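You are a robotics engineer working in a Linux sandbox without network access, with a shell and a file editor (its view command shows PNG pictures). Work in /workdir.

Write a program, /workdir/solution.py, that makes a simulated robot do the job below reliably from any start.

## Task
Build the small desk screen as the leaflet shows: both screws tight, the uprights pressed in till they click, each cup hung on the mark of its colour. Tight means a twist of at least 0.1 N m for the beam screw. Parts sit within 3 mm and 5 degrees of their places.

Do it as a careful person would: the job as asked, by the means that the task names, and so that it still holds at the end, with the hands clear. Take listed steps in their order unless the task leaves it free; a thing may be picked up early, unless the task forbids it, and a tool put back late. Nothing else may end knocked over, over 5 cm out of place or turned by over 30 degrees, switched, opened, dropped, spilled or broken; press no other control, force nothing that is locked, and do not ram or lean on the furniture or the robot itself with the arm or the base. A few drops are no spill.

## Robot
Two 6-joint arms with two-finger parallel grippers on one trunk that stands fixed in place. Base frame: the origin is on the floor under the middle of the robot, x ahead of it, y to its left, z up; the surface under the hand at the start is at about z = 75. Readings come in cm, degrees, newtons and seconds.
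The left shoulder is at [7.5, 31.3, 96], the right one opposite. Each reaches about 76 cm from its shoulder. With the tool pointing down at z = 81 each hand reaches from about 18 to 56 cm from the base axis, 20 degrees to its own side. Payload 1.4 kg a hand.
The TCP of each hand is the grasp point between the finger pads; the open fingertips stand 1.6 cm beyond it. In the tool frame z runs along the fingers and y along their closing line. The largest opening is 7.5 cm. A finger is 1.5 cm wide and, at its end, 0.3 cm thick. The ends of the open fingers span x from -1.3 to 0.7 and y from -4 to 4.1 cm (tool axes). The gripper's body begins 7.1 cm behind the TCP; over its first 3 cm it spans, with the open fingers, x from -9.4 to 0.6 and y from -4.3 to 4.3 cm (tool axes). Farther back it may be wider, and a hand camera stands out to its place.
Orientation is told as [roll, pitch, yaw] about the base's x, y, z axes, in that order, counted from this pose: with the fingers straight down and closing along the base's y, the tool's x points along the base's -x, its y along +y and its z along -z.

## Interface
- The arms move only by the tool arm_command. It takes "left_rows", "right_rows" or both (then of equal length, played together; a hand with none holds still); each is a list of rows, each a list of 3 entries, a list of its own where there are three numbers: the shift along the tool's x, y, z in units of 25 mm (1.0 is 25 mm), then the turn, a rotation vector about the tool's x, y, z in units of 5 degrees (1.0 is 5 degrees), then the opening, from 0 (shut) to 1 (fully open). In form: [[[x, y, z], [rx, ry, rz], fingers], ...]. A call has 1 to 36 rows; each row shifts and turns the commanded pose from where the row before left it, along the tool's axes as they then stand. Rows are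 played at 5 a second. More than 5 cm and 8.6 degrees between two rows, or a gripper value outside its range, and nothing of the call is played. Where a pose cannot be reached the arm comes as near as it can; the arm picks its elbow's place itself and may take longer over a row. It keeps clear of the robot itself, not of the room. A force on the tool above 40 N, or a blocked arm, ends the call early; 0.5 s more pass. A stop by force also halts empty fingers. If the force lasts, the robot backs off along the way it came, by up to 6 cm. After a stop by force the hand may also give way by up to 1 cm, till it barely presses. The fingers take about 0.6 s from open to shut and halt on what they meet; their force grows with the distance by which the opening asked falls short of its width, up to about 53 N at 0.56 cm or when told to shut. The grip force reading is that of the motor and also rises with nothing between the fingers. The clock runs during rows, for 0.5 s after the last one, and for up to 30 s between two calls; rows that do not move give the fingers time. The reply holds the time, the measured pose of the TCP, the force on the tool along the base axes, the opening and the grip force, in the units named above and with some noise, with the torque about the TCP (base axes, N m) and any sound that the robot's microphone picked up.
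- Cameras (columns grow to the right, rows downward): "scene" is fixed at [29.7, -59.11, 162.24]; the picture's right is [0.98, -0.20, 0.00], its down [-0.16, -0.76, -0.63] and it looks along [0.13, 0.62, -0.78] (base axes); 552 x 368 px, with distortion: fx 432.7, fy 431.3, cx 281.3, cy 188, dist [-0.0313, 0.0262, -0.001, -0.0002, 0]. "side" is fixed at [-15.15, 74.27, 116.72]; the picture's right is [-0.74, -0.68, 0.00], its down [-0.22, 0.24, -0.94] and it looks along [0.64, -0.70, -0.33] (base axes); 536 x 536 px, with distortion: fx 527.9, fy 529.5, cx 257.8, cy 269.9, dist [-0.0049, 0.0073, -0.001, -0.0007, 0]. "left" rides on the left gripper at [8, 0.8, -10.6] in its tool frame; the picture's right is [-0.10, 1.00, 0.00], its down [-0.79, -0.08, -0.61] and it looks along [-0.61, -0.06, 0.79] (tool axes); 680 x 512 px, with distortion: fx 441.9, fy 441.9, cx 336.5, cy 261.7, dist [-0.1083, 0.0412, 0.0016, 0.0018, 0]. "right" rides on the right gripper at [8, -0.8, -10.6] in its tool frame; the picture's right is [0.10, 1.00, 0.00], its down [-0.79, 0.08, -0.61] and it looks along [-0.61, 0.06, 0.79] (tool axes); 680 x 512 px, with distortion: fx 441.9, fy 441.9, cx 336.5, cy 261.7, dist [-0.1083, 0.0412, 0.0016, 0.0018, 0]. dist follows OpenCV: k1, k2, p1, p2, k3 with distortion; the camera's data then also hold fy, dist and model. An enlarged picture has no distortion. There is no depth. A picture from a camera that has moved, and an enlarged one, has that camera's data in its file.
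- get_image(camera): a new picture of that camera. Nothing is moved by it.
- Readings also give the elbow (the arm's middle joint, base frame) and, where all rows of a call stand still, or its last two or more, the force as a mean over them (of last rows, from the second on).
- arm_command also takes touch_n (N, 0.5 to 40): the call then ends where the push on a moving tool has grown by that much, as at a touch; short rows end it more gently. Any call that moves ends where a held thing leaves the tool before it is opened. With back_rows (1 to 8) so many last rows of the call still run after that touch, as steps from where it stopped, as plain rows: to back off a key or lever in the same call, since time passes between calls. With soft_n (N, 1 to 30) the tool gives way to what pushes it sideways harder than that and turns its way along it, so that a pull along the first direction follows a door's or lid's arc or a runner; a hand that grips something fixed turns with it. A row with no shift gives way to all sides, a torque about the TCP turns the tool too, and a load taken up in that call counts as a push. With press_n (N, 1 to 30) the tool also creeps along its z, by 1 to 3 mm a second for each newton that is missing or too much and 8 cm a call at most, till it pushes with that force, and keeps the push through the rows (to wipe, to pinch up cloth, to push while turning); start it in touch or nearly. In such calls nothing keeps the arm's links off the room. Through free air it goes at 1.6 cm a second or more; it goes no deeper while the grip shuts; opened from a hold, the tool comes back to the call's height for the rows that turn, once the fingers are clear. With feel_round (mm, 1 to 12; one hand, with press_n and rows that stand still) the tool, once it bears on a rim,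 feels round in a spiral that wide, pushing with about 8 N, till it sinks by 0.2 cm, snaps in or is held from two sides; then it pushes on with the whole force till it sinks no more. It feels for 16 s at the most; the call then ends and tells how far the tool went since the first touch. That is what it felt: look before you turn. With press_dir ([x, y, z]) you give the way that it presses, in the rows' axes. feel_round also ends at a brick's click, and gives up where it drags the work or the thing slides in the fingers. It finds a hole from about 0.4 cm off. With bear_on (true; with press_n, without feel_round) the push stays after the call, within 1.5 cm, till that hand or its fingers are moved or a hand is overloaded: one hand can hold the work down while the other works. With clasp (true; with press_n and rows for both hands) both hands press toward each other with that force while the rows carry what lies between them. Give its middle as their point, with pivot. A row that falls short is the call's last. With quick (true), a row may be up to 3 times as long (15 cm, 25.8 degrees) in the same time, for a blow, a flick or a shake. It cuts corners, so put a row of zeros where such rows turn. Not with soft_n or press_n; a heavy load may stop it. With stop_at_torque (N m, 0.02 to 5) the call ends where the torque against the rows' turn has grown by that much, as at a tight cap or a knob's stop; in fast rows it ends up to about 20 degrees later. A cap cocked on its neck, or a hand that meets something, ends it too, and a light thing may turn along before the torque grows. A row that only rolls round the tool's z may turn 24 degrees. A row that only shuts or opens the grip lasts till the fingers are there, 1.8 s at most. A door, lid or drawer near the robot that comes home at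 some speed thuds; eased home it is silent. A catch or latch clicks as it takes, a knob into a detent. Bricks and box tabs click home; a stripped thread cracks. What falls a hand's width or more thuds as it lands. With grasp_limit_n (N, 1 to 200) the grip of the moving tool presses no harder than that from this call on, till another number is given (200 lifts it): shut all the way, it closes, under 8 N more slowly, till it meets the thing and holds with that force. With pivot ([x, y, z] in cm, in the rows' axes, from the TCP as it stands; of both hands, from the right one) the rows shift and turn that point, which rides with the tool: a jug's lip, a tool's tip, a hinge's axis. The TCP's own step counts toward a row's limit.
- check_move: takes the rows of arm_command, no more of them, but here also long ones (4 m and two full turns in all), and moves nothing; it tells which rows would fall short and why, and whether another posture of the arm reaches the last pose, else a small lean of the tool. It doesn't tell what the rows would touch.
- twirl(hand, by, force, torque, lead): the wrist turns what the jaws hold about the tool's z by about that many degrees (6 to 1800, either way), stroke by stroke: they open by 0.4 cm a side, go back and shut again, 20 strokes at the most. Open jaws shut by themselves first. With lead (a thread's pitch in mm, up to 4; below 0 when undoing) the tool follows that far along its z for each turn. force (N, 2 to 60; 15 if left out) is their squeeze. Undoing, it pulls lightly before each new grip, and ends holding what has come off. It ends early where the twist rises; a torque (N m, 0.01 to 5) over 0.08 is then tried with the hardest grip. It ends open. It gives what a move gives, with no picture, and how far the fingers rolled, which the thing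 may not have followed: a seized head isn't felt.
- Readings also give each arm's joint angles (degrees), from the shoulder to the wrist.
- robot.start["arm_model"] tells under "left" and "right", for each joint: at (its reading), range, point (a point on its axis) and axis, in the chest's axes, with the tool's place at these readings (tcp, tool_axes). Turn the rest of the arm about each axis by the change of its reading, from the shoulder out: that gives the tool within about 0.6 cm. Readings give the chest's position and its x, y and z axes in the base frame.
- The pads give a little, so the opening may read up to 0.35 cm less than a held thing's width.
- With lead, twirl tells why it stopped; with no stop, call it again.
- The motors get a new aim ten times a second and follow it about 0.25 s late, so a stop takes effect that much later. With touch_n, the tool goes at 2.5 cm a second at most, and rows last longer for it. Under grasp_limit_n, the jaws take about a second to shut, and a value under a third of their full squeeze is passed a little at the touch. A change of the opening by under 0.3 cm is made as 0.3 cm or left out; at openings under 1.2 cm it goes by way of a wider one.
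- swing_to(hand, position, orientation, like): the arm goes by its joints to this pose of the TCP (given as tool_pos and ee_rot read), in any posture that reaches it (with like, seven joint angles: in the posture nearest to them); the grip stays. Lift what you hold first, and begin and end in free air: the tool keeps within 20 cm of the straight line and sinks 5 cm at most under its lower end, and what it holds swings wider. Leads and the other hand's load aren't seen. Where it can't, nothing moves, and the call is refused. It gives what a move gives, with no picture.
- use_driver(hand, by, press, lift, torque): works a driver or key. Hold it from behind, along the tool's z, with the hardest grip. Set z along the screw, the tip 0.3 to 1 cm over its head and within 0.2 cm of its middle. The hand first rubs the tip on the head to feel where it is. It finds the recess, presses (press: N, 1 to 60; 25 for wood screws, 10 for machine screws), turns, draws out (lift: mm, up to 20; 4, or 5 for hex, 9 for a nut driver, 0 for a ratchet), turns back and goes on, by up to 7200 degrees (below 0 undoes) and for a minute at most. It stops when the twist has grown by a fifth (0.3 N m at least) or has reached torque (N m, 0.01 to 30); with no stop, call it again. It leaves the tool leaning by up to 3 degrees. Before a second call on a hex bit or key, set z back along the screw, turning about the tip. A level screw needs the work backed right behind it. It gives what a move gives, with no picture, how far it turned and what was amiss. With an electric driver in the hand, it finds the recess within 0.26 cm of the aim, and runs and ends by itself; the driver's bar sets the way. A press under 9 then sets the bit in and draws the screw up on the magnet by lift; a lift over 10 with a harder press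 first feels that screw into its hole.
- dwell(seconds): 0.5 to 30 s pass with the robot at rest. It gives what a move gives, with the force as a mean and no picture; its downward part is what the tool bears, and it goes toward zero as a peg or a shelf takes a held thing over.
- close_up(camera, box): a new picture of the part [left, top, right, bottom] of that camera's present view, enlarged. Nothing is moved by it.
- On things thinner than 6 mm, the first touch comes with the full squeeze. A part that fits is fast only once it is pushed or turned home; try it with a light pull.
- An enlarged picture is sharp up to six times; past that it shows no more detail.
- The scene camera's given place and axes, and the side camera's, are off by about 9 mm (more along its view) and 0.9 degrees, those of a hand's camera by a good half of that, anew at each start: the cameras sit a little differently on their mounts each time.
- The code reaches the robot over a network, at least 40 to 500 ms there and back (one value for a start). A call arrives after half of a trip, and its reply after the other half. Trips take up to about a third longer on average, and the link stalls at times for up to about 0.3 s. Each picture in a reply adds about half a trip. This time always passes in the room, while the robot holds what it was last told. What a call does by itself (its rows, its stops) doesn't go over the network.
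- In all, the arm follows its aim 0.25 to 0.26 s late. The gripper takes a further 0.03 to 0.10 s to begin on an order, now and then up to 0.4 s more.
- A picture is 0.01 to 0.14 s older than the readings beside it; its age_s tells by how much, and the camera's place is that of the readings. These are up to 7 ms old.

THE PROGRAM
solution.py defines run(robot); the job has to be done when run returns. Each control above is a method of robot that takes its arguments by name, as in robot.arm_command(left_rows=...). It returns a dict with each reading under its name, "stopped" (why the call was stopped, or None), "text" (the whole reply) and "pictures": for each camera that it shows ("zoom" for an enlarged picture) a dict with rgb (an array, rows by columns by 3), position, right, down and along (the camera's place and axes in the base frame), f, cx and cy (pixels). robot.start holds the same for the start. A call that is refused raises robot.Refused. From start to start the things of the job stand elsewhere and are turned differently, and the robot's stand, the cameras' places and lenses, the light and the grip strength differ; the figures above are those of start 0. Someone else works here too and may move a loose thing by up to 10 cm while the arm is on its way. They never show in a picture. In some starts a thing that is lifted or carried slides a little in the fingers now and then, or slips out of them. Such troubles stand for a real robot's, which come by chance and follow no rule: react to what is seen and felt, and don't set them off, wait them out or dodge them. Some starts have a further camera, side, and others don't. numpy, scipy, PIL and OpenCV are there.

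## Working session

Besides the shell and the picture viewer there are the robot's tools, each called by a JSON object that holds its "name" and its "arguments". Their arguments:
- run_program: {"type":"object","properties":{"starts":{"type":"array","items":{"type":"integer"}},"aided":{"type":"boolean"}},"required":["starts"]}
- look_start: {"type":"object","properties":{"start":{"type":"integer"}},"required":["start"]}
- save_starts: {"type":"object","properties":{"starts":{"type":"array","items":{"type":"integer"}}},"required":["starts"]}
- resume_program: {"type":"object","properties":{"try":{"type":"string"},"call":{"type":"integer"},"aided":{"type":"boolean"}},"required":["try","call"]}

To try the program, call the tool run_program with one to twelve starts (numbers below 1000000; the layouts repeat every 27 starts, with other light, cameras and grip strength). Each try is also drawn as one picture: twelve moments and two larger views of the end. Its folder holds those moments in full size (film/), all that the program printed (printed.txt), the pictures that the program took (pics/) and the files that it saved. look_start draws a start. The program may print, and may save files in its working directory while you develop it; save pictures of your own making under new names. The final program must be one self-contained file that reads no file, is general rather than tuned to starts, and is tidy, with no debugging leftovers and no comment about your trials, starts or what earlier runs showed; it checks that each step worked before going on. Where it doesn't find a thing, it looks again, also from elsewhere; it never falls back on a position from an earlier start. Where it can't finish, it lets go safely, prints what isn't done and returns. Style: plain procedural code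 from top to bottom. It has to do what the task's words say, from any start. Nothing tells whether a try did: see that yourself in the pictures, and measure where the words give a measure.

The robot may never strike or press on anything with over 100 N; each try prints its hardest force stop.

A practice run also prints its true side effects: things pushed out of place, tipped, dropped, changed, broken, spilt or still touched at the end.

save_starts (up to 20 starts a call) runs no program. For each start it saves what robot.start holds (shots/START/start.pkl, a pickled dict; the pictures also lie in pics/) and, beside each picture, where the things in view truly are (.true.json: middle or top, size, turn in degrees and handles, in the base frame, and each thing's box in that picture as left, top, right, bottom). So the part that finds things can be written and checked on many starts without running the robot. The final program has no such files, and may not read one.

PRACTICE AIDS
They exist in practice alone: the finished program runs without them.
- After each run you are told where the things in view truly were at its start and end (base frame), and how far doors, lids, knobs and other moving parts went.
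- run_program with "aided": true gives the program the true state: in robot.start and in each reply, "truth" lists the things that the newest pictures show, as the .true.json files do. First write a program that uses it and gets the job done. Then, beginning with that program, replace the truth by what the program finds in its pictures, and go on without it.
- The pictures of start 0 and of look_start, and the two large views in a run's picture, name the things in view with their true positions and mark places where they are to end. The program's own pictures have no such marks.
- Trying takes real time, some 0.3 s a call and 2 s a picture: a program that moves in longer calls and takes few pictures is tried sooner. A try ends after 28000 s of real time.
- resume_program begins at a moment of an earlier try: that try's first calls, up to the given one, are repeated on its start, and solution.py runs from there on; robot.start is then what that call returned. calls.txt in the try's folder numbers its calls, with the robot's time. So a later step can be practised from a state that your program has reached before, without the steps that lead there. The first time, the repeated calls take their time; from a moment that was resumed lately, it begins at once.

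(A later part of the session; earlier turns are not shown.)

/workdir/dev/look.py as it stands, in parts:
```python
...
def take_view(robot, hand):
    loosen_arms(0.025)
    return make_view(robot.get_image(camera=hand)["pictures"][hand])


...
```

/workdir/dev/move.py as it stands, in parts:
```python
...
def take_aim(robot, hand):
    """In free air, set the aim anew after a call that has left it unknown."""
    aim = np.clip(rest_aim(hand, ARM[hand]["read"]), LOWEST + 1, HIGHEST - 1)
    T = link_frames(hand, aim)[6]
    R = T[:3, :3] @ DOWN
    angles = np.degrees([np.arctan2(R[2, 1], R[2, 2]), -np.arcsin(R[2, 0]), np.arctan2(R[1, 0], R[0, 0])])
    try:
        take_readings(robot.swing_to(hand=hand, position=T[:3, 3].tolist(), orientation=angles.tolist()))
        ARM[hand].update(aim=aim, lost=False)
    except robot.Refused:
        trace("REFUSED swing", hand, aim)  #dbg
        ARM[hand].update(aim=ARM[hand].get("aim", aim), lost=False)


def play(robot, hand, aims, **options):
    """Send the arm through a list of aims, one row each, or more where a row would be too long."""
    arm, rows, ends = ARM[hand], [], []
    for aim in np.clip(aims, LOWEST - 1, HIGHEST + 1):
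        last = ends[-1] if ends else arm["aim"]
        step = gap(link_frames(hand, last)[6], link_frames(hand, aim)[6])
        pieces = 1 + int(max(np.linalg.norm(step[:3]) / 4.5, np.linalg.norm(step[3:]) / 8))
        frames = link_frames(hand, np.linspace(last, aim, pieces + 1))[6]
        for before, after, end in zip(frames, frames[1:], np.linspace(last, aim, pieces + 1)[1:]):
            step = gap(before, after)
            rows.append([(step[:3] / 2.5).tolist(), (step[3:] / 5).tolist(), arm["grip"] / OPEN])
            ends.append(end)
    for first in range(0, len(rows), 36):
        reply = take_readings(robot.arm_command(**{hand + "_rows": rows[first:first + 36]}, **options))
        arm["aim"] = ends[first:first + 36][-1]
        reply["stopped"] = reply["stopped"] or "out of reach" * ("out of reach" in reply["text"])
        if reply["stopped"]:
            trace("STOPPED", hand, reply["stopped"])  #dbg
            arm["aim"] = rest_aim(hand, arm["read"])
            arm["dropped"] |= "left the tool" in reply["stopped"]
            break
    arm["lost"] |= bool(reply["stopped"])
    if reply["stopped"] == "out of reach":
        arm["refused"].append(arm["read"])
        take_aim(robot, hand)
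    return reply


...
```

```bash
cd /workdir/runs/055_start95; awk '$2>2150' calls.txt | awk '{printf "%s:%s:%s  ", $1,$2,$4} NR%6==0{print ""}' | sed 's/arm_command/A/g; s/get_image/I/g; s/check_move/c/g; s/swing_to/SW/g' | head -120; ls pics | tail -150 | grep png | tr '\n' ' '
```

```text
1266:2157.9:A  1267:2158.8:SW  1268:2166.0:A  1269:2166.8:SW  1270:2167.0:I  1271:2167.3:close_up  
1272:2167.6:close_up  1273:2172.4:A  1274:2173.2:SW  1275:2173.4:I  1276:2178.0:A  1277:2178.8:SW  
1278:2179.0:I  1279:2182.1:A  1280:2182.2:I  1281:2184.9:A  1282:2185.9:A  1283:2187.0:A  
1284:2188.8:A  1285:2190.1:A  1286:2192.3:A  1287:2194.8:A  1288:2194.9:I  1289:2204.5:A  
1290:2212.6:A  1291:2215.8:A  1292:2216.7:SW  1293:2216.8:I  1294:2220.5:A  1295:2221.8:A  
1296:2223.0:A  1297:2226.6:A  1298:2226.7:I  1299:2236.3:A  1300:2239.5:A  1301:2240.4:SW  
1302:2246.1:A  1303:2247.0:SW  1304:2247.2:I  1305:2250.3:A  1306:2250.4:I  1307:2253.1:A  
1308:2254.4:A  1309:2256.2:A  1310:2257.5:A  1311:2259.8:A  1312:2262.2:A  1313:2262.3:I  
1314:2269.6:A  1315:2270.4:SW  1316:2271.7:A  1317:2279.3:A  1318:2280.1:SW  1319:2280.3:I  
1320:2280.6:close_up  1321:2281.1:I  1322:2281.5:close_up  1323:2281.8:close_up  1324:2284.5:A  1325:2286.2:A  
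1326:2287.8:A  1327:2289.5:A  1328:2290.5:A  1329:2291.5:A  1330:2291.7:I  1331:2292.0:close_up  
1332:2292.5:I  1333:2292.8:close_up  1334:2293.2:close_up  1335:2295.1:A  1336:2296.1:A  1337:2296.3:I  
1338:2296.6:close_up  1339:2297.1:I  1340:2297.4:close_up  1341:2297.7:close_up  1342:2299.9:A  1343:2301.1:A  
1344:2302.4:A  1345:2303.6:A  1346:2303.8:I  1347:2304.1:close_up  1348:2304.6:I  1349:2304.9:close_up  
1350:2305.2:close_up  1351:2307.4:A  1352:2308.5:A  1353:2308.6:I  1354:2309.0:close_up  1355:2309.6:I  
1356:2309.9:close_up  1357:2310.2:close_up  1358:2312.5:A  1359:2313.7:A  1360:2315.0:A  1361:2316.2:A  
1362:2317.5:A  1363:2317.6:I  1364:2317.9:close_up  1365:2318.4:I  1366:2318.7:close_up  1367:2319.1:close_up  
1368:2325.7:A  1369:2331.4:A  1370:2332.2:SW  1371:2333.3:A  1372:2336.2:A  1373:2337.1:SW  
1374:2337.2:I  1375:2337.5:close_up  1376:2338.1:I  1377:2338.4:close_up  1378:2338.7:close_up  1379:2342.1:A  
1380:2343.7:A  1381:2344.8:A  1382:2344.9:I  1383:2345.3:close_up  1384:2345.8:I  1385:2346.1:close_up  
1386:2346.4:close_up  1387:2349.1:A  1388:2350.2:A  1389:2350.4:I  1390:2350.7:close_up  1391:2351.2:I  
1392:2351.5:close_up  1393:2351.9:close_up  1394:2354.7:A  1395:2356.3:A  1396:2356.5:I  1397:2356.8:close_up  
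1398:2357.2:I  1399:2357.6:close_up  1400:2357.9:close_up  1401:2360.5:A  1402:2361.7:A  1403:2363.0:A  
1404:2364.2:A  1405:2364.3:I  1406:2364.7:close_up  1407:2365.3:I  1408:2365.7:close_up  1409:2366.1:close_up  
1410:2368.5:A  1411:2369.8:A  1412:2371.0:A  1413:2372.2:A  1414:2372.4:I  1415:2372.7:close_up  
1416:2373.3:I  1417:2373.6:close_up  1418:2373.9:close_up  1419:2380.0:A  1420:2389.3:A  1421:2390.2:SW  
1422:2390.3:I  1423:2393.8:A  1424:2395.1:A  1425:2396.4:A  1426:2399.9:A  1427:2400.1:I  
1428:2407.4:A  1429:2408.2:SW  1430:2411.0:A  1431:2411.8:SW  1432:2411.9:I  1433:2415.0:A  
1434:2415.2:I  1435:2417.8:A  1436:2418.9:A  1437:2419.9:A  1438:2421.8:A  1439:2423.0:A  
1440:2425.3:A  1441:2427.8:A  1442:2427.9:I  1443:2435.9:A  1444:2436.8:SW  1445:2437.9:A  
1446:2445.0:A  1447:2445.9:SW  1448:2446.0:I  1449:2446.3:close_up  1450:2446.8:I  1451:2447.1:close_up  
1452:2447.4:close_up  1453:2450.6:A  1454:2452.3:A  1455:2453.9:A  1456:2455.0:A  1457:2456.1:A  
1458:2457.1:A  1459:2458.2:A  1460:2459.2:A  1461:2460.2:A  1462:2461.3:A  1463:2462.3:A  
1464:2463.4:A  1465:2464.4:A  1466:2465.5:A  1467:2466.5:A  1468:2466.7:I  1469:2467.0:close_up  
1470:2467.5:I  1471:2467.8:close_up  1472:2468.1:close_up  1473:2471.3:A  1474:2472.4:A  1475:2473.4:A  
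1476:2474.5:A  1477:2475.5:A  1478:2476.7:A  1479:2477.8:A  1480:2478.8:A  1481:2479.9:A  
1482:2480.9:A  1483:2482.0:A  1484:2483.0:A  1485:2484.1:A  1486:2485.1:A  1487:2486.2:A  
1488:2486.3:I  1489:2486.6:close_up  1490:2487.1:I  1491:2487.4:close_up  1492:2487.8:close_up  1493:2490.9:A  
1494:2492.0:A  1495:2493.0:A  1496:2494.1:A  1497:2495.1:A  1498:2496.2:A  1499:2497.2:A  
1500:2498.3:A  1501:2499.3:A  1502:2500.4:A  1503:2501.4:A  1504:2502.5:A  1505:2503.5:A  
1506:2504.6:A  1507:2505.6:A  1508:2505.8:I  1509:2506.1:close_up  1510:2506.6:I  1511:2506.9:close_up  
1512:2507.3:close_up  1513:2509.5:A  1514:2510.5:A  1515:2511.6:A  1516:2512.6:A  1517:2513.7:A  
1518:2514.7:A  1519:2515.7:A  1520:2516.8:A  1521:2517.8:A  1522:2518.9:A  1523:2519.9:A  
1524:2521.0:A  1525:2522.0:A  1526:2523.1:A  1527:2523.2:I  1528:2523.5:close_up  1529:2524.0:I  
1530:2524.3:close_up  1531:2524.6:close_up  1532:2526.7:A  1533:2527.8:A  1534:2528.8:A  1535:2529.9:A  
1536:2530.9:A  1537:2532.0:A  1538:2533.0:A  1539:2534.1:A  1540:2535.1:A  1541:2536.2:A  
1542:2537.2:A  1543:2538.3:A  1544:2539.3:A  1545:2540.5:A  1546:2540.7:I  1547:2541.0:close_up  
1548:2541.5:I  1549:2541.8:close_up  1550:2542.2:close_up  1551:2545.4:A  1552:2547.6:A  1553:2548.5:SW  
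1554:2549.5:A  1555:2552.7:A  1556:2553.6:SW  1557:2553.7:I  1558:2554.0:close_up  1559:2554.5:I  
1560:2554.9:close_up  1561:2555.2:close_up  1562:2558.2:A  1563:2559.2:A  1564:2560.2:A  1565:2561.3:A  
1566:2562.3:A  1567:2563.4:A  1568:2564.4:A  1569:2565.4:A  1570:2566.5:A  1571:2567.7:A  
1572:2568.8:A  1573:2569.8:A  1574:2570.9:A  1575:2571.9:A  1576:2573.0:A  1577:2573.1:I  
1578:2573.4:close_up  1579:2574.0:I  1580:2574.3:close_up  1581:2574.7:close_up  1582:2577.3:A  1583:2578.9:A  
1584:2580.7:A  1585:2582.3:A  1586:2583.4:A  1587:2584.4:A  1588:2585.5:A  1589:2586.5:A  
1590:2587.6:A  1591:2588.6:A  1592:2589.7:A  1593:2590.8:A  1594:2591.8:A  1595:2592.8:A  
1596:2593.0:I  1597:2593.3:close_up  1598:2593.8:I  1599:2594.2:close_up  1600:2594.5:close_up  1601:2596.9:A  
1602:2598.6:A  1603:2600.2:A  1604:2601.3:A  1605:2602.3:A  1606:2603.4:A  1607:2604.5:A  
1608:2605.5:A  1609:2606.7:A  1610:2607.7:A  1611:2608.8:A  1612:2609.8:A  1613:2610.9:A  
1614:2611.9:A  1615:2612.1:I  1616:2612.4:close_up  1617:2612.8:I  1618:2613.2:close_up  1619:2613.5:close_up  
1620:2615.6:A  1621:2616.8:A  1622:2618.1:A  1623:2619.4:A  1624:2619.5:I  1625:2619.9:close_up  
1626:2620.3:I  1627:2620.7:close_up  1628:2621.0:close_up  1629:2623.6:A  1630:2625.2:A  1631:2626.9:A  
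1632:2628.6:A  1633:2629.6:A  1634:2630.6:A  1635:2631.7:A  1636:2632.7:A  1637:2633.8:A  
1638:2634.8:A  1639:2635.9:A  1640:2636.9:A  1641:2638.0:A  1642:2639.0:A  1643:2639.1:I  
1644:2639.5:close_up  1645:2640.0:I  1646:2640.4:close_up  1647:2640.7:close_up  1648:2642.6:A  1649:2643.6:A  
1650:2644.7:A  1651:2645.7:A  1652:2646.7:A  1653:2647.8:A  1654:2649.0:A  1655:2650.0:A  
1656:2651.2:A  1657:2652.2:A  1658:2653.3:A  1659:2654.3:A  1660:2655.3:A  1661:2656.4:A  
1662:2656.6:I  1663:2656.9:close_up  1664:2657.5:I  1665:2657.8:close_up  1666:2658.2:close_up  1667:2660.2:A  
1668:2661.2:A  1669:2662.3:A  1670:2663.3:A  1671:2664.3:A  1672:2665.4:A  1673:2666.4:A  
1674:2667.5:A  1675:2668.6:A  1676:2669.6:A  1677:2670.7:A  1678:2671.7:A  1679:2672.7:A  
1680:2673.8:A  1681:2673.9:I  1682:2674.3:close_up  1683:2674.8:I  1684:2675.2:close_up  1685:2675.5:close_up  
1686:2677.6:A  1687:2678.7:A  1688:2679.7:A  1689:2680.8:A  1690:2681.9:A  1691:2682.9:A  
1692:2683.9:A  1693:2685.0:A  1694:2686.1:A  1695:2687.1:A  1696:2688.1:A  1697:2689.2:A  
1698:2690.2:A  1699:2691.3:A  1700:2691.4:I  1701:2691.8:close_up  1702:2692.2:I  1703:2692.6:close_up  
1704:2692.9:close_up  1705:2694.7:A  1706:2695.8:A  1707:2696.8:A  1708:2698.0:A  1709:2699.0:A  
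1710:2700.1:A  1711:2701.1:A  1712:2702.2:A  1713:2703.2:A  1714:2704.3:A  1715:2705.3:A  
1716:2706.4:A  1717:2707.4:A  1718:2708.5:A  1719:2708.6:I  1720:2709.1:close_up  1721:2709.7:I  
1722:2710.1:close_up  1723:2710.4:close_up  1724:2714.3:A  1725:2722.6:A  1726:2723.5:SW  1727:2723.7:I  
1728:2728.6:A  1729:2729.9:A  1730:2731.1:A  1731:2734.6:A  1732:2734.7:I  1733:2742.3:A  
1734:2743.2:SW  1735:2744.1:SW  1736:2745.9:A  1737:2746.8:SW  1738:2746.9:I  1739:2749.7:A  
1740:2749.8:I  1741:2752.6:A  1742:2753.6:A  1743:2754.7:A  1744:2755.8:A  1745:2756.9:A  
1746:2757.9:A  1747:2760.0:A  1748:2761.2:A  1749:2763.5:A  1750:2765.9:A  1751:2766.0:I  
1752:2774.0:A  1753:2774.8:SW  1754:2775.9:A  1755:2782.2:A  1756:2783.1:SW  1757:2783.2:I  
1758:2783.6:close_up  1759:2784.0:I  1760:2784.4:close_up  1761:2784.7:close_up  1762:2787.5:A  1763:2788.6:A  
1764:2789.6:A  1765:2790.8:A  1766:2791.9:A  1767:2792.9:A  1768:2794.0:A  1769:2794.1:I  
1770:2794.5:close_up  1771:2794.9:I  1772:2795.3:close_up  1773:2795.6:close_up  1774:2797.4:A  1775:2797.6:I  
1776:2797.9:close_up  1777:2798.4:I  1778:2798.7:close_up  1779:2799.0:close_up  1780:2801.1:A  1781:2802.3:A  
1782:2803.6:A  1783:2804.8:A  1784:2805.0:I  1785:2805.3:close_up  1786:2805.8:I  1787:2806.2:close_up  
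1788:2806.6:close_up  1789:2809.6:A  1790:2811.2:A  1791:2812.9:A  1792:2813.9:A  1793:2814.0:I  
1794:2814.4:close_up  1795:2815.0:I  1796:2815.3:close_up  1797:2815.7:close_up  1798:2817.8:A  1799:2817.9:I  
1800:2818.3:close_up  1801:2818.9:I  1802:2819.2:close_up  1803:2819.5:close_up  1804:2821.8:A  1805:2823.1:A  
1806:2824.3:A  1807:2825.6:A  1808:2825.7:I  1809:2826.1:close_up  1810:2826.6:I  1811:2826.9:close_up  
1812:2827.2:close_up  1813:2832.7:A  1814:2837.6:A  1815:2838.4:SW  1816:2839.4:A  1817:2842.2:A  
1818:2843.1:SW  1819:2843.2:I  1820:2843.5:close_up  1821:2844.1:I  1822:2844.4:close_up  1823:2844.7:close_up  
1824:2847.4:A  1825:2848.4:A  1826:2849.5:A  1827:2850.5:A  1828:2851.6:A  1829:2851.7:I  
1830:2852.0:close_up  1831:2852.5:I  1832:2852.8:close_up  1833:2853.1:close_up  1834:2855.1:A  1835:2856.4:A  
1836:2857.6:A  1837:2858.9:A  1838:2859.0:I  1839:2859.4:close_up  1840:2859.9:I  1841:2860.3:close_up  
1842:2860.6:close_up  1843:2863.3:A  1844:2864.4:A  1845:2865.4:A  1846:2866.5:A  1847:2866.6:I  
1848:2866.9:close_up  1849:2867.4:I  1850:2867.8:close_up  1851:2868.1:close_up  1852:2870.0:A  1853:2871.1:A  
1854:2871.2:I  1855:2871.5:close_up  1856:2872.1:I  1857:2872.4:close_up  1858:2872.7:close_up  1859:2874.9:A  
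1860:2876.1:A  1861:2877.4:A  1862:2877.5:I  1863:2877.8:close_up  1864:2878.3:I  1865:2878.7:close_up  
1866:2879.0:close_up  1867:2884.8:A  1868:2893.7:A  1869:2894.6:SW  1870:2894.7:I  1871:2898.3:A  
1872:2899.6:A  1873:2900.8:A  1874:2904.3:A  1875:2904.4:I  1876:2910.9:A  1877:2911.8:SW  
1878:2917.5:A  1879:2918.3:SW  610_zoom.png 623_left.png 624_zoom.png 637_left.png 638_zoom.png 651_left.png 652_zoom.png 664_left.png 665_zoom.png 677_left.png 678_zoom.png 691_left.png 692_zoom.png 704_left.png 705_zoom.png 717_left.png 718_zoom.png 731_left.png 732_zoom.png 746_left.png 747_zoom.png 763_left.png 764_zoom.png 780_left.png 781_zoom.png 783_left.png 784_zoom.png 796_left.png 797_zoom.png 803_left.png 804_zoom.png 805_right.png 806_zoom.png 813_left.png 814_zoom.png 815_right.png 816_zoom.png 818_left.png 819_zoom.png 820_right.png 821_zoom.png 825_left.png 826_zoom.png 827_right.png 828_zoom.png 830_left.png 831_zoom.png 832_right.png 833_zoom.png 844_left.png 845_zoom.png 846_right.png 847_zoom.png 856_left.png 857_zoom.png 861_left.png 862_zoom.png 876_left.png 877_zoom.png 889_left.png 890_zoom.png 904_left.png 905_zoom.png 918_left.png 919_zoom.png 932_left.png 933_zoom.png 945_left.png 946_zoom.png 960_left.png 961_zoom.png 974_left.png 975_zoom.png 990_left.png 991_zoom.png 
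```

```bash
cd /workdir; grep -n "^def \|^# ---" solution.py | awk -F'(' '{print $1}' | tr '\n' ';' | sed 's/def //g'
```

```text
15:# ---------------------------------------------------------------- geometry ;25:unit;29:turn;33:turn_vector;42:pose;48:shift;52:spin;56:flat_pose;60:flat_poses;68:inverse;72:apply;76:nudge;81:gap;87:pose_distance;93:carry_over;102:yaw_of;106:tilt_of;110:wrap;114:# ---------------------------------------------------------------- outlines of things;121:edge_rows;129:line;137:ring;144:rod;150:block_edges;163:rounded_rim;176:box;181:drum;186:hull;191:solid_distance;197:patch;203:shape;208:# ---------------------------------------------------------------- fitting an outline to pictures;214:make_view;233:project;244:hidden;260:in_picture;265:visible_edges;293:edge_pixels;305:edge_misses;312:telling_weights;319:search_pose;350:find_edges;367:measure_edges;381:refine_pose;404:# ---------------------------------------------------------------- the arms' geometry;435:link_frames;448:joints_for;468:sag;479:camera_mount;486:finger_outline;494:body_solids;505:body_spheres;513:# ---------------------------------------------------------------- the parts of the kit;526:end_patches;531:foot_shape;541:spacer_shape;547:beam_shape;553:screw_shape;560:upright_shape;573:slat_shape;578:rail_shape;586:cup_shape;606:block_shape;625:group_shape;638:kind_of;642:# ---------------------------------------------------------------- what the robot believes;657:read_joints;668:joint_rates;673:begin_belief;685:arm_base;689:arm_frames;697:reading_for;706:arm_has_moved;718:where;725:camera_pose;729:error_rates;741:relative_rates;745:loosen;749:loosen_arms;754:flat_slip;760:grip_slip;766:loosen_flat;770:loosen_grip;774:forget;780:believe;786:attach;794:relabel;801:learn;817:suppose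;823:riders_of;827:held_by;831:# ---------------------------------------------------------------- finding and following things in pictures;849:solids_in_view;860:rays_through;866:points_at_height;871:on_table;875:bare_pixels;885:colour_matches;899:quarter_lookup;904:pose_scores;926:likely_places;960:camera_rates;966:softened;972:fit_outline;982:is_end_on;987:fit_thing;994:colour_fit;1006:follow;1028:follow_fingers;1038:believe_lying;1047:discover;1079:# ---------------------------------------------------------------- driving the soft joints;1095:begin_driving;1101:take_readings;1108:force_lead;1114:rest_aim;1121:take_aim;1134:play;1161:set_grip;1166:track;1179:relax;1183:straight_way;1188:glide;1196:pulse;1213:settle;1231:# ---------------------------------------------------------------- keeping clear;1238:outer_points;1244:thing_distance;1254:sphere_distance;1260:surroundings;1267:clearance;1287:load_points;1292:joint_distance;1296:way_points;1310:find_way;1357:travel;1373:travel_to;1379:# ---------------------------------------------------------------- looking;1382:take_view;1387:take_close_views;1400:look;1408:viewpoint;1445:# ---------------------------------------------------------------- looking for things;1454:lying_ways;1461:search_from;1477:zone_points;1481:nearer_hand;1486:seek;1505:is_confirmed;1518:find_things;1526:ungroup;1535:table_zones;1539:survey;1555:find_again;1580:# ---------------------------------------------------------------- choosing how to hold a part;1588:grasp_pose;1593:tip_depth;1598:has_fallen;1602:body_of;1610:rescue_grasps;1625:grasps_of;1654:likenesses;1659:opening_for;1663:joint_ease;1675:tool_ease;1685:appeal;1689:choose_grasp;1703:best_grasp;1707:free_places;1725:handy_grasps;1737:leg_appeal;1749:choose_stopover;1767:fitting_pairs;1775:meeting_clearance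;1785:choose_meeting;1815:way_out;1828:# ---------------------------------------------------------------- taking and setting down;1834:neighbours;1840:go_home;1845:tool_for;1850:small_spot;1854:is_there;1865:draw_back;1869:inspect;1880:relocate;1890:call_the_roll;1898:things_near;1905:reach_for;1927:let_go;1936:grip;1945:still_held;1954:take;1981:carry;1993:set_down;2005:put_aside;2021:pass_over;2036:pick_up;2044:move_part;2056:# ---------------------------------------------------------------- bringing the foot within reach;2065:trailing_places;2075:plan_haul;2093:swept_space;2101:is_in_the_way;2107:clear_the_way;2118:stud_of;2122:trail_to;2128:drag_foot;2147:haul_foot;2168:# ---------------------------------------------------------------- putting a part in its seat;2185:tips_of;2189:tip_of;2193:gates_of;2198:entry_of;2203:seat_of;2214:seat_miss;2219:tip_misses;2224:is_down_to;2229:after_contact;2237:post_watcher;2252:watch;2264:shoulder_lines;2269:waiting_place;2285:line_up;2301:dip;2312:fetch;2331:present;2347:pass_gate;2362:lower;2374:# ---------------------------------------------------------------- turning a screw with the fingers;2383:wrist_stroke;2397:stroke_start;2405:roll_to;2410:loosen_beam;2416:beam_is_raised;2420:watch_head;2428:square_beam;2445:pinch_head;2457:turn_head;2474:tighten;2502:# ---------------------------------------------------------------- building the screen;2505:clicked;2509:push;2517:press_home;2522:centre_cup;2533:centre_screw;2544:suppose_seated;2550:is_seated;2566:put;2598:lift_out;2605:do_step;2620:build;2631:assemble;2638:run;
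```

```bash
cd /workdir; sed -n 2168,2373p solution.py; sed -n 2502,2649p solution.py
```

```text
# ---------------------------------------------------------------- putting a part in its seat
# For each kind: the places on it where it first meets what takes it; then, for each narrow place
# that it has to pass, how far above its seat that is and the miss allowed along and about its axes.

SCREW_START = 0.52
TIPS = {"spacer": [(0, 0, 0)], "beam": [(-STUD, 0, 0), (STUD, 0, 0)], "screw": [(0, 0, -2)], "upright": [(0, 0, -1.8)],
        "slat": [(-16.5, 0, 0), (16.5, 0, 0)], "rail": [(-POST, 0, 0), (POST, 0, 0)]}
GATES = {"spacer": [(4.0, [0.05, 0.05, 0.12, 1.2, 1.2, 90])],
         "beam": [(1.0, [0.05, 0.05, 0.12, 1, 0.4, 0.25])],
         "screw": [(2.0, [0.04, 0.04, 0.1, 2, 2, 90])],
         "upright": [(1.8, [0.04, 0.04, 0.12, 0.8, 0.8, 1])],
         "slat": [(1.1, [0.05, 0.08, 0.25, 1.2, 0.7, 0.28]), (0, [0.12, 0.08, 0.25, 1.2, 0.7, 0.28])],
         "rail": [(1.1, [0.06, 0.06, 0.12, 1.5, 0.4, 0.25])],
         "cup": [(1.5, [0.15, 0.06, 0.15, 1, 1.5, 1])]}
SUPPORTS = {"screw": ["beam"], "upright": ["beam"], "slat": UPRIGHTS, "rail": UPRIGHTS, "cup": ["rail"]}


def tips_of(name):
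    return np.array([(0, CUPS[name][1] - LIP, CUPS[name][2] - 1.9)] if name in CUPS else TIPS[kind_of(name)])


def tip_of(name):
    return shift(*np.mean(tips_of(name), 0))


def gates_of(name):
    stack = SEATS["rail"][2, 3] - SEATS[name][2, 3] if name in SLATS else 0
    return [(stack + height, np.array(room)) for height, room in GATES[kind_of(name)]]


def entry_of(name):
    """How high above its seat a part first meets what takes it."""
    return gates_of(name)[0][0]


def seat_of(name):
    """Where a part belongs in the room, going by the parts that take it."""
    supports = SUPPORTS.get(kind_of(name), [])
    if supports == UPRIGHTS:
        left, right = (apply(where(upright), (0, 0, 14.2)) for upright in UPRIGHTS)
        along = unit(right - left)
        across = unit(np.cross(Z, along))
        return pose(np.c_[along, across, np.cross(along, across)], (left + right) / 2) @ inverse(SEATS["rail"]) @ SEATS[name]
    return where(supports[0]) @ inverse(SEATS[supports[0]]) @ SEATS[name] if supports else where("foot") @ SEATS[name]


def seat_miss(name):
    """How the part stands to its seat, in the seat's axes."""
    return gap(seat_of(name), where(name))


def tip_misses(name):
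    """How far each tip of the part is from its place, in the seat's axes."""
    return apply(inverse(seat_of(name)) @ where(name), tips_of(name)) - tips_of(name)


def is_down_to(name, height):
    """Whether each tip of the part is over its place, and less than this high above it."""
    return (abs(tip_misses(name)[:, :2]) < 1.1).all() and tip_misses(name)[:, 2].max() < height


def after_contact(hand):
    """Pressing may have shifted things a little: the arm in its play, the foot on the table, a part in the fingers."""
    loosen((hand, "slack"), np.full(6, 0.1))
    loosen_flat("foot", 0.03, 0.1)
    if held_by(hand):
        loosen_grip(held_by(hand), 0.03, 1.2 if held_by(hand) in SLATS else 0.4)


def post_watcher(robot, hand, name):
    """Bring the other hand's camera to where it sees the part meet its seat."""
    seat, entry = seat_of(name), entry_of(name)
    tips = apply(shift(z=entry + 0.3) @ seat, tips_of(name))
    points = [tip + offset for tip in tips for offset in 1.3 * np.array([X, -X, Y, -Y, 0 * Z])]
    others = reading_for(hand, np.array([tool_for(name, shift(z=up) @ seat) for up in (entry, entry + 3, entry / 2, 0)]))[0]
    span = np.linalg.norm(tips[0] - tips[-1])
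    set_grip(robot, OTHER[hand], 0.5)
    for _ in range(2):
        goal = viewpoint(OTHER[hand], points, (15 + span / 2, 42 + span), 20, others, camera_pose(hand)[:3, 2], [name], 2.5)
        if goal is not None and travel(robot, OTHER[hand], goal):
            return True
    return False


def watch(robot, name, eyes):
    """Look closely at a part and at its seat; tells for each of the two whether it was seen."""
    spots = [(tip, 3.5 if name in SPACERS else 2.5) for tip in apply(where(name), tips_of(name))]
    loosen(name, [0.01, 0.01, 0.01, 0.1, 0.1, 0.1])
    seen = {"part": False, "seat": False}
    for eye in eyes:
        shares = look(robot, eye, ["foot", *SUPPORTS.get(kind_of(name), []), name], spots)
        seen["part"] |= shares[name] > 0
        seen["seat"] |= any(shares[support] > 0 for support in SUPPORTS.get(kind_of(name), ["foot"]))
    return seen


def shoulder_lines(hand, name):
    """How far each tip of the part moves for one degree of the shoulder."""
    return np.array([joint_rates(arm_frames(hand), shift(*tip))[:3] @ SHOULDER for tip in apply(where(name), tips_of(name))])


def waiting_place(hand, name, height, room, aside=(0, 0)):
    """Where a part waits above a narrow place, so that a turn of the shoulder alone takes its tips through.

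    A long part waits tilted, as its far end will sink faster. A slat that is between the uprights isn't pulled back.
    """
    lines, heights = shoulder_lines(hand, name), tip_misses(name)[:, 2]
    if name in SLATS and heights.min() < entry_of(name) - 0.25:
        heights = np.where(heights < height - 0.25, heights, np.maximum(heights, height + 0.4))
    else:
        level = height - 0.6 * (name in SLATS)
        heights = level + (height + 2 * room[2] - level) * lines[:, 2] / lines[:, 2].max()
    slope = np.degrees((heights[0] - heights[-1]) / max(np.ptp(tips_of(name)[:, 0]), 1))
    back = (heights.mean() - height) * lines.mean(0) / lines[:, 2].mean()
    return shift(*back) @ seat_of(name) @ shift(*aside, height) @ spin(Y, slope)


def line_up(robot, hand, name, eyes, height, room, aside):
    """Hold a part at its waiting place, by turns nudging it and looking; tells whether it is near."""
    tip = tip_of(name)
    for attempt in range(6):
        goal = waiting_place(hand, name, height, room, aside)
        miss = np.linalg.norm(gap(where(name) @ tip, goal @ tip) / room)
        if not still_held(robot, hand, name) or reading_for(hand, tool_for(name, goal))[1] < 0:
            return False
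        if attempt == 5 or attempt and miss < 1.2 + 0.4 * attempt:
            return miss < 4
        if pose_distance(where(name), goal) > 1.2:
            glide(robot, hand, tool_for(name, shift(z=0.2) @ goal), 0.4)
        settle(robot, hand, goal @ tip, PLACE[name] @ tip, room, 14)
        watch(robot, name, eyes)


def dip(robot, hand, name, height):
    """Lower the part by the shoulder alone, till each tip is down to this height above its place or one is far below that."""
    for extra in (0.2, 0.6, 1.0, 1.5, 2.0):
        left = tip_misses(name)[:, 2] - height
        if left.max() < 0.05 or left.min() < (-3 if name in SLATS else -0.7):
            break
        rest, angle = rest_aim(hand, ARM[hand]["read"]), (left / -shoulder_lines(hand, name)[:, 2]).max()
        play(robot, hand, [rest + SHOULDER * (FRICTION + extra + angle / 2)] * 2 + [rest + SHOULDER * angle / 2])
    after_contact(hand)


def fetch(robot, name):
    """Take a part in a way that suits its seat, by way of another place if that makes it easier; tells whether it is in a hand."""
    seat, rise = seat_of(name) @ shift(z=SCREW_START * (name in SCREWS)), entry_of(name) + 2
    needs = rise, FINE_BEND
    direct = best_grasp(name, seat @ likenesses(name), needs)["appeal"]
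    if direct < COMFORTABLE and name not in SCREWS + UPRIGHTS:
        place, worth = choose_stopover(name, lying_ways(name), seat, needs)
        if worth > max(HOPELESS, direct + 2) and not move_part(robot, name, place):
            return False
    grasp = pick_up(robot, name, seat, needs, max(4, rise - seat_miss(name)[2]) if CARRIER[name] == "foot" else 4)
    if grasp:
        relabel(name, inverse(grasp["goal"]) @ seat)
    elif name in PLACE and has_fallen(name) and direct < HOPELESS:
        place, worth = choose_stopover(name, lying_ways(name), where(name), ROUGH)
        if worth > HOPELESS:
            move_part(robot, name, place)
    return bool(grasp)


def present(robot, hand, name):
    """Hold a part a little above its seat; tells which cameras see it there."""
    staging = shift(0, -2, entry_of(name) + 1.4) if name in CUPS else shift(z=entry_of(name) + 2)
    if not carry(robot, hand, name, seat_of(name) @ staging):
        return []
    eyes = [hand] + [OTHER[hand]] * post_watcher(robot, hand, name)
    if not watch(robot, name, eyes)["seat"]:
        relocate(robot, "foot")
        return []
    sunk = entry_of(name) + 0.6 - tip_misses(name)[:, 2].min()
    if sunk > 0:
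        glide(robot, hand, shift(z=sunk + 0.4) @ where(hand), 0.4)
    glide(robot, hand, tool_for(name, shift(z=0.35) @ waiting_place(hand, name, *gates_of(name)[0])), 0.4)
    return eyes


def pass_gate(robot, hand, name, eyes, height, room):
    """Bring the tips of a part past a narrow place, trying a little to one side or another where one bears on its rim."""
    depth = 0.5 if name in SLATS else 0.4
    for attempt in range(6):
        misses = tip_misses(name)
        if misses[:, 2].max() < height - depth / 2 or np.ptp(misses[:, 2]) > 3.5:
            break
        in_line = attempt == 0 and height < entry_of(name) and abs(misses[:, 1]).max() < 0.1
        if not in_line and not line_up(robot, hand, name, eyes, height, room, RANDOM.normal(size=2) * 0.06 * (attempt > 1)):
            break
        dip(robot, hand, name, height - depth)
        watch(robot, name, eyes)
    return CARRIER.get(name) == hand and is_down_to(name, height - depth / 2)


def lower(robot, hand, name, eyes, height):
    """Lower a part that has entered its seat till it is this high above it, or gets no farther."""
    stalls = 0
    while seat_miss(name)[2] > height + 0.1 and stalls < 2:
        before = seat_miss(name)[2]
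        goal = max(before - 1.5, height - 0.1)
        glide(robot, hand, tool_for(name, shift(z=goal) @ seat_of(name)), 0.3, -3 * Z)
        stalls += seat_miss(name)[2] > (before + goal) / 2
    after_contact(hand)
    watch(robot, name, eyes)


# ---------------------------------------------------------------- building the screen


def clicked(reply):
    return any(sound in line for line in reply["text"].split("\n") if line.startswith("heard") for sound in ("snap", "click"))


def push(robot, hand, force, point):
    """Push down with a point of the tool for a moment, and ease off again."""
    read = ARM[hand]["read"]
    rest, lead = rest_aim(hand, read), force_lead(hand, read, -force * Z, point)
    reply = play(robot, hand, [rest + part * lead for part in (0.3, 0.6, 0.85, 1, 1, 1, 1, 0.6, 0.3, 0)])
    return reply


def press_home(robot, hand, name):
    """Push the upright in the hand down its own axis, harder and harder, till it clicks."""
    return any(clicked(push(robot, hand, force, PLACE[name][:3, 3])) for force in range(14, 43, 4))


def centre_cup(robot, hand, name, eyes):
    """Shift a cup that is hooked over the rail to the middle of its mark, and let it down there."""
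    tip = shift(0, CUPS[name][1] - HOOK / 2, CUPS[name][2])
    for _ in range(4):
        settle(robot, hand, shift(z=0.25) @ seat_of(name) @ tip, PLACE[name] @ tip, [0.05, 0.15, 0.12, 2, 0.8, 2])
        dip(robot, hand, name, 0.05)
        watch(robot, name, eyes)
        if abs(gap(seat_of(name) @ tip, where(name) @ tip)[0]) < 0.1:
            break


def centre_screw(robot, hand, name, eyes):
    """Shift a screw that stands in the beam's hole to the axis of its stud; the beam comes along."""
    for _ in range(3):
        goal = where("foot") @ SEATS[name] @ shift(z=SCREW_START + 0.1)
        if np.linalg.norm(gap(goal, where(name))[:2]) < 0.08:
            break
        settle(robot, hand, goal, PLACE[name], [0.04, 0.04, 0.12, 2, 2, 90])
        loosen_flat("beam", 0.06, 0.3)
        watch(robot, name, eyes)


def suppose_seated(name, doubt):
    seat = inverse(where("foot")) @ seat_of(name) @ shift(z=SCREW_START * (name in SCREWS))
    relabel(name, spin(Z, -gap(seat, PLACE[name])[5] * (name in SPACERS + SCREWS)))
    suppose(name, "foot", seat, doubt)


def is_seated(robot, name):
    """Look whether a part that was left in its seat sits right there; of them all, only a cup can have fallen out."""
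    tips = apply(where(name), tips_of(name))
    points = [tip + offset for tip in tips for offset in 2.5 * np.array([X, -X, Y, -Y, Z])]
    span = np.linalg.norm(tips[0] - tips[-1])
    for hand in ("left", "right", "left"):
        go_home(robot, OTHER[hand])
        goal = viewpoint(hand, points, (18 + span / 2, 32 + span), 35, skip=[name], margin=2.5)
        if goal is not None and travel(robot, hand, goal) and watch(robot, name, [hand])["part"]:
            room = np.array([1.5, 0.8, 0.6]) if name in SLATS else 0.35
            return (np.maximum(tip_misses(name), -tip_misses(name) * [1, 1, 0]) < room).all() and abs(seat_miss(name)[3:5]).max() < 5
    if name in CUPS:
        find_again(robot, name)
    return name not in CUPS


def put(robot, name):
    """Take a part and leave it in its seat; tells whether it is in."""
    if CARRIER[name] not in HANDS and not fetch(robot, name):
        return False
    hand = CARRIER[name]
    eyes = present(robot, hand, name)
    if not eyes or not all(pass_gate(robot, hand, name, eyes, *gate) for gate in gates_of(name)):
        return False
    height = {"screw": SCREW_START + 0.1, "upright": 0.1, "cup": 0.5}.get(kind_of(name), 0)
    lower(robot, hand, name, eyes, height)
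    if not still_held(robot, hand, name) or not is_down_to(name, height + 0.6):
        return False
    if name in CUPS:
        centre_cup(robot, hand, name, eyes)
    if name in SCREWS:
        centre_screw(robot, hand, name, eyes)
    if name in UPRIGHTS and not press_home(robot, hand, name):
        return False
    go_home(robot, OTHER[hand])
    let_go(robot, hand, name, "foot")
    loosen(name, [0.15, 0.15, 0.4, 2, 2, 2])
    after_contact(hand)
    suppose_seated(name, [0.03, 0.03, 0.1, 0.5, 0.5, 1] if name in SCREWS else [0.3, 0.15, 0.3, 1.5, 1, 1])
    if name in SCREWS:
        return tighten(robot, hand, name)
    if not is_seated(robot, name) and name not in UPRIGHTS:
        return False
    if name not in CUPS:
        suppose_seated(name, [0.03, 0.03, 0.03, 0.15, 0.15, 0.7] if name in UPRIGHTS else [0.1, 0.07, 0.03, 0.3, 0.15, 0.3])
    return True


def lift_out(robot, hand):
    """Raise a part that hasn't gone into its seat till it is clear of it."""
    name = held_by(hand)
    if "foot" in PLACE and np.linalg.norm(seat_miss(name)[:2]) < 5:
        glide(robot, hand, shift(z=max(entry_of(name) + 2 - tip_misses(name)[:, 2].min(), 0)) @ where(hand), 0.4)


def do_step(robot, name):
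    """Fit one part, trying again where that fails, and with a fresh grasp every other time; tells whether it is in."""
    for attempt in range(6):
        if name not in PLACE or "foot" not in PLACE:
            break
        done = tighten(robot, "left", name) if name in SCREWS and CARRIER[name] == "foot" else put(robot, name)
        if done:
            return True
        if CARRIER.get(name) in HANDS:
            lift_out(robot, CARRIER[name])
            if attempt % 2 and name not in SCREWS + UPRIGHTS:
                put_aside(robot, CARRIER[name])
    return False


def build(robot, undone):
    """Do the steps in their order, and strike each from the list once it is done."""
    if not survey(robot):
        return
    clear_the_way(robot)
    if not haul_foot(robot):
        return
    call_the_roll(robot, ["block", *IN_THE_WAY])
    assemble(robot, undone)


def assemble(robot, undone):
    while undone:
        if not do_step(robot, undone[0]):
            break
        undone.pop(0)


def run(robot):
    undone = list(SEATS)
    begin_belief(robot.start)
    begin_driving(robot)
    try:
        build(robot, undone)
    except Exception as trouble:
        print("Stopped by", repr(trouble))
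    for hand in HANDS:
        put_aside(robot, hand)
        go_home(robot, hand)
    print("Not done: " + ", ".join(undone) if undone else "The desk screen is built.")
```

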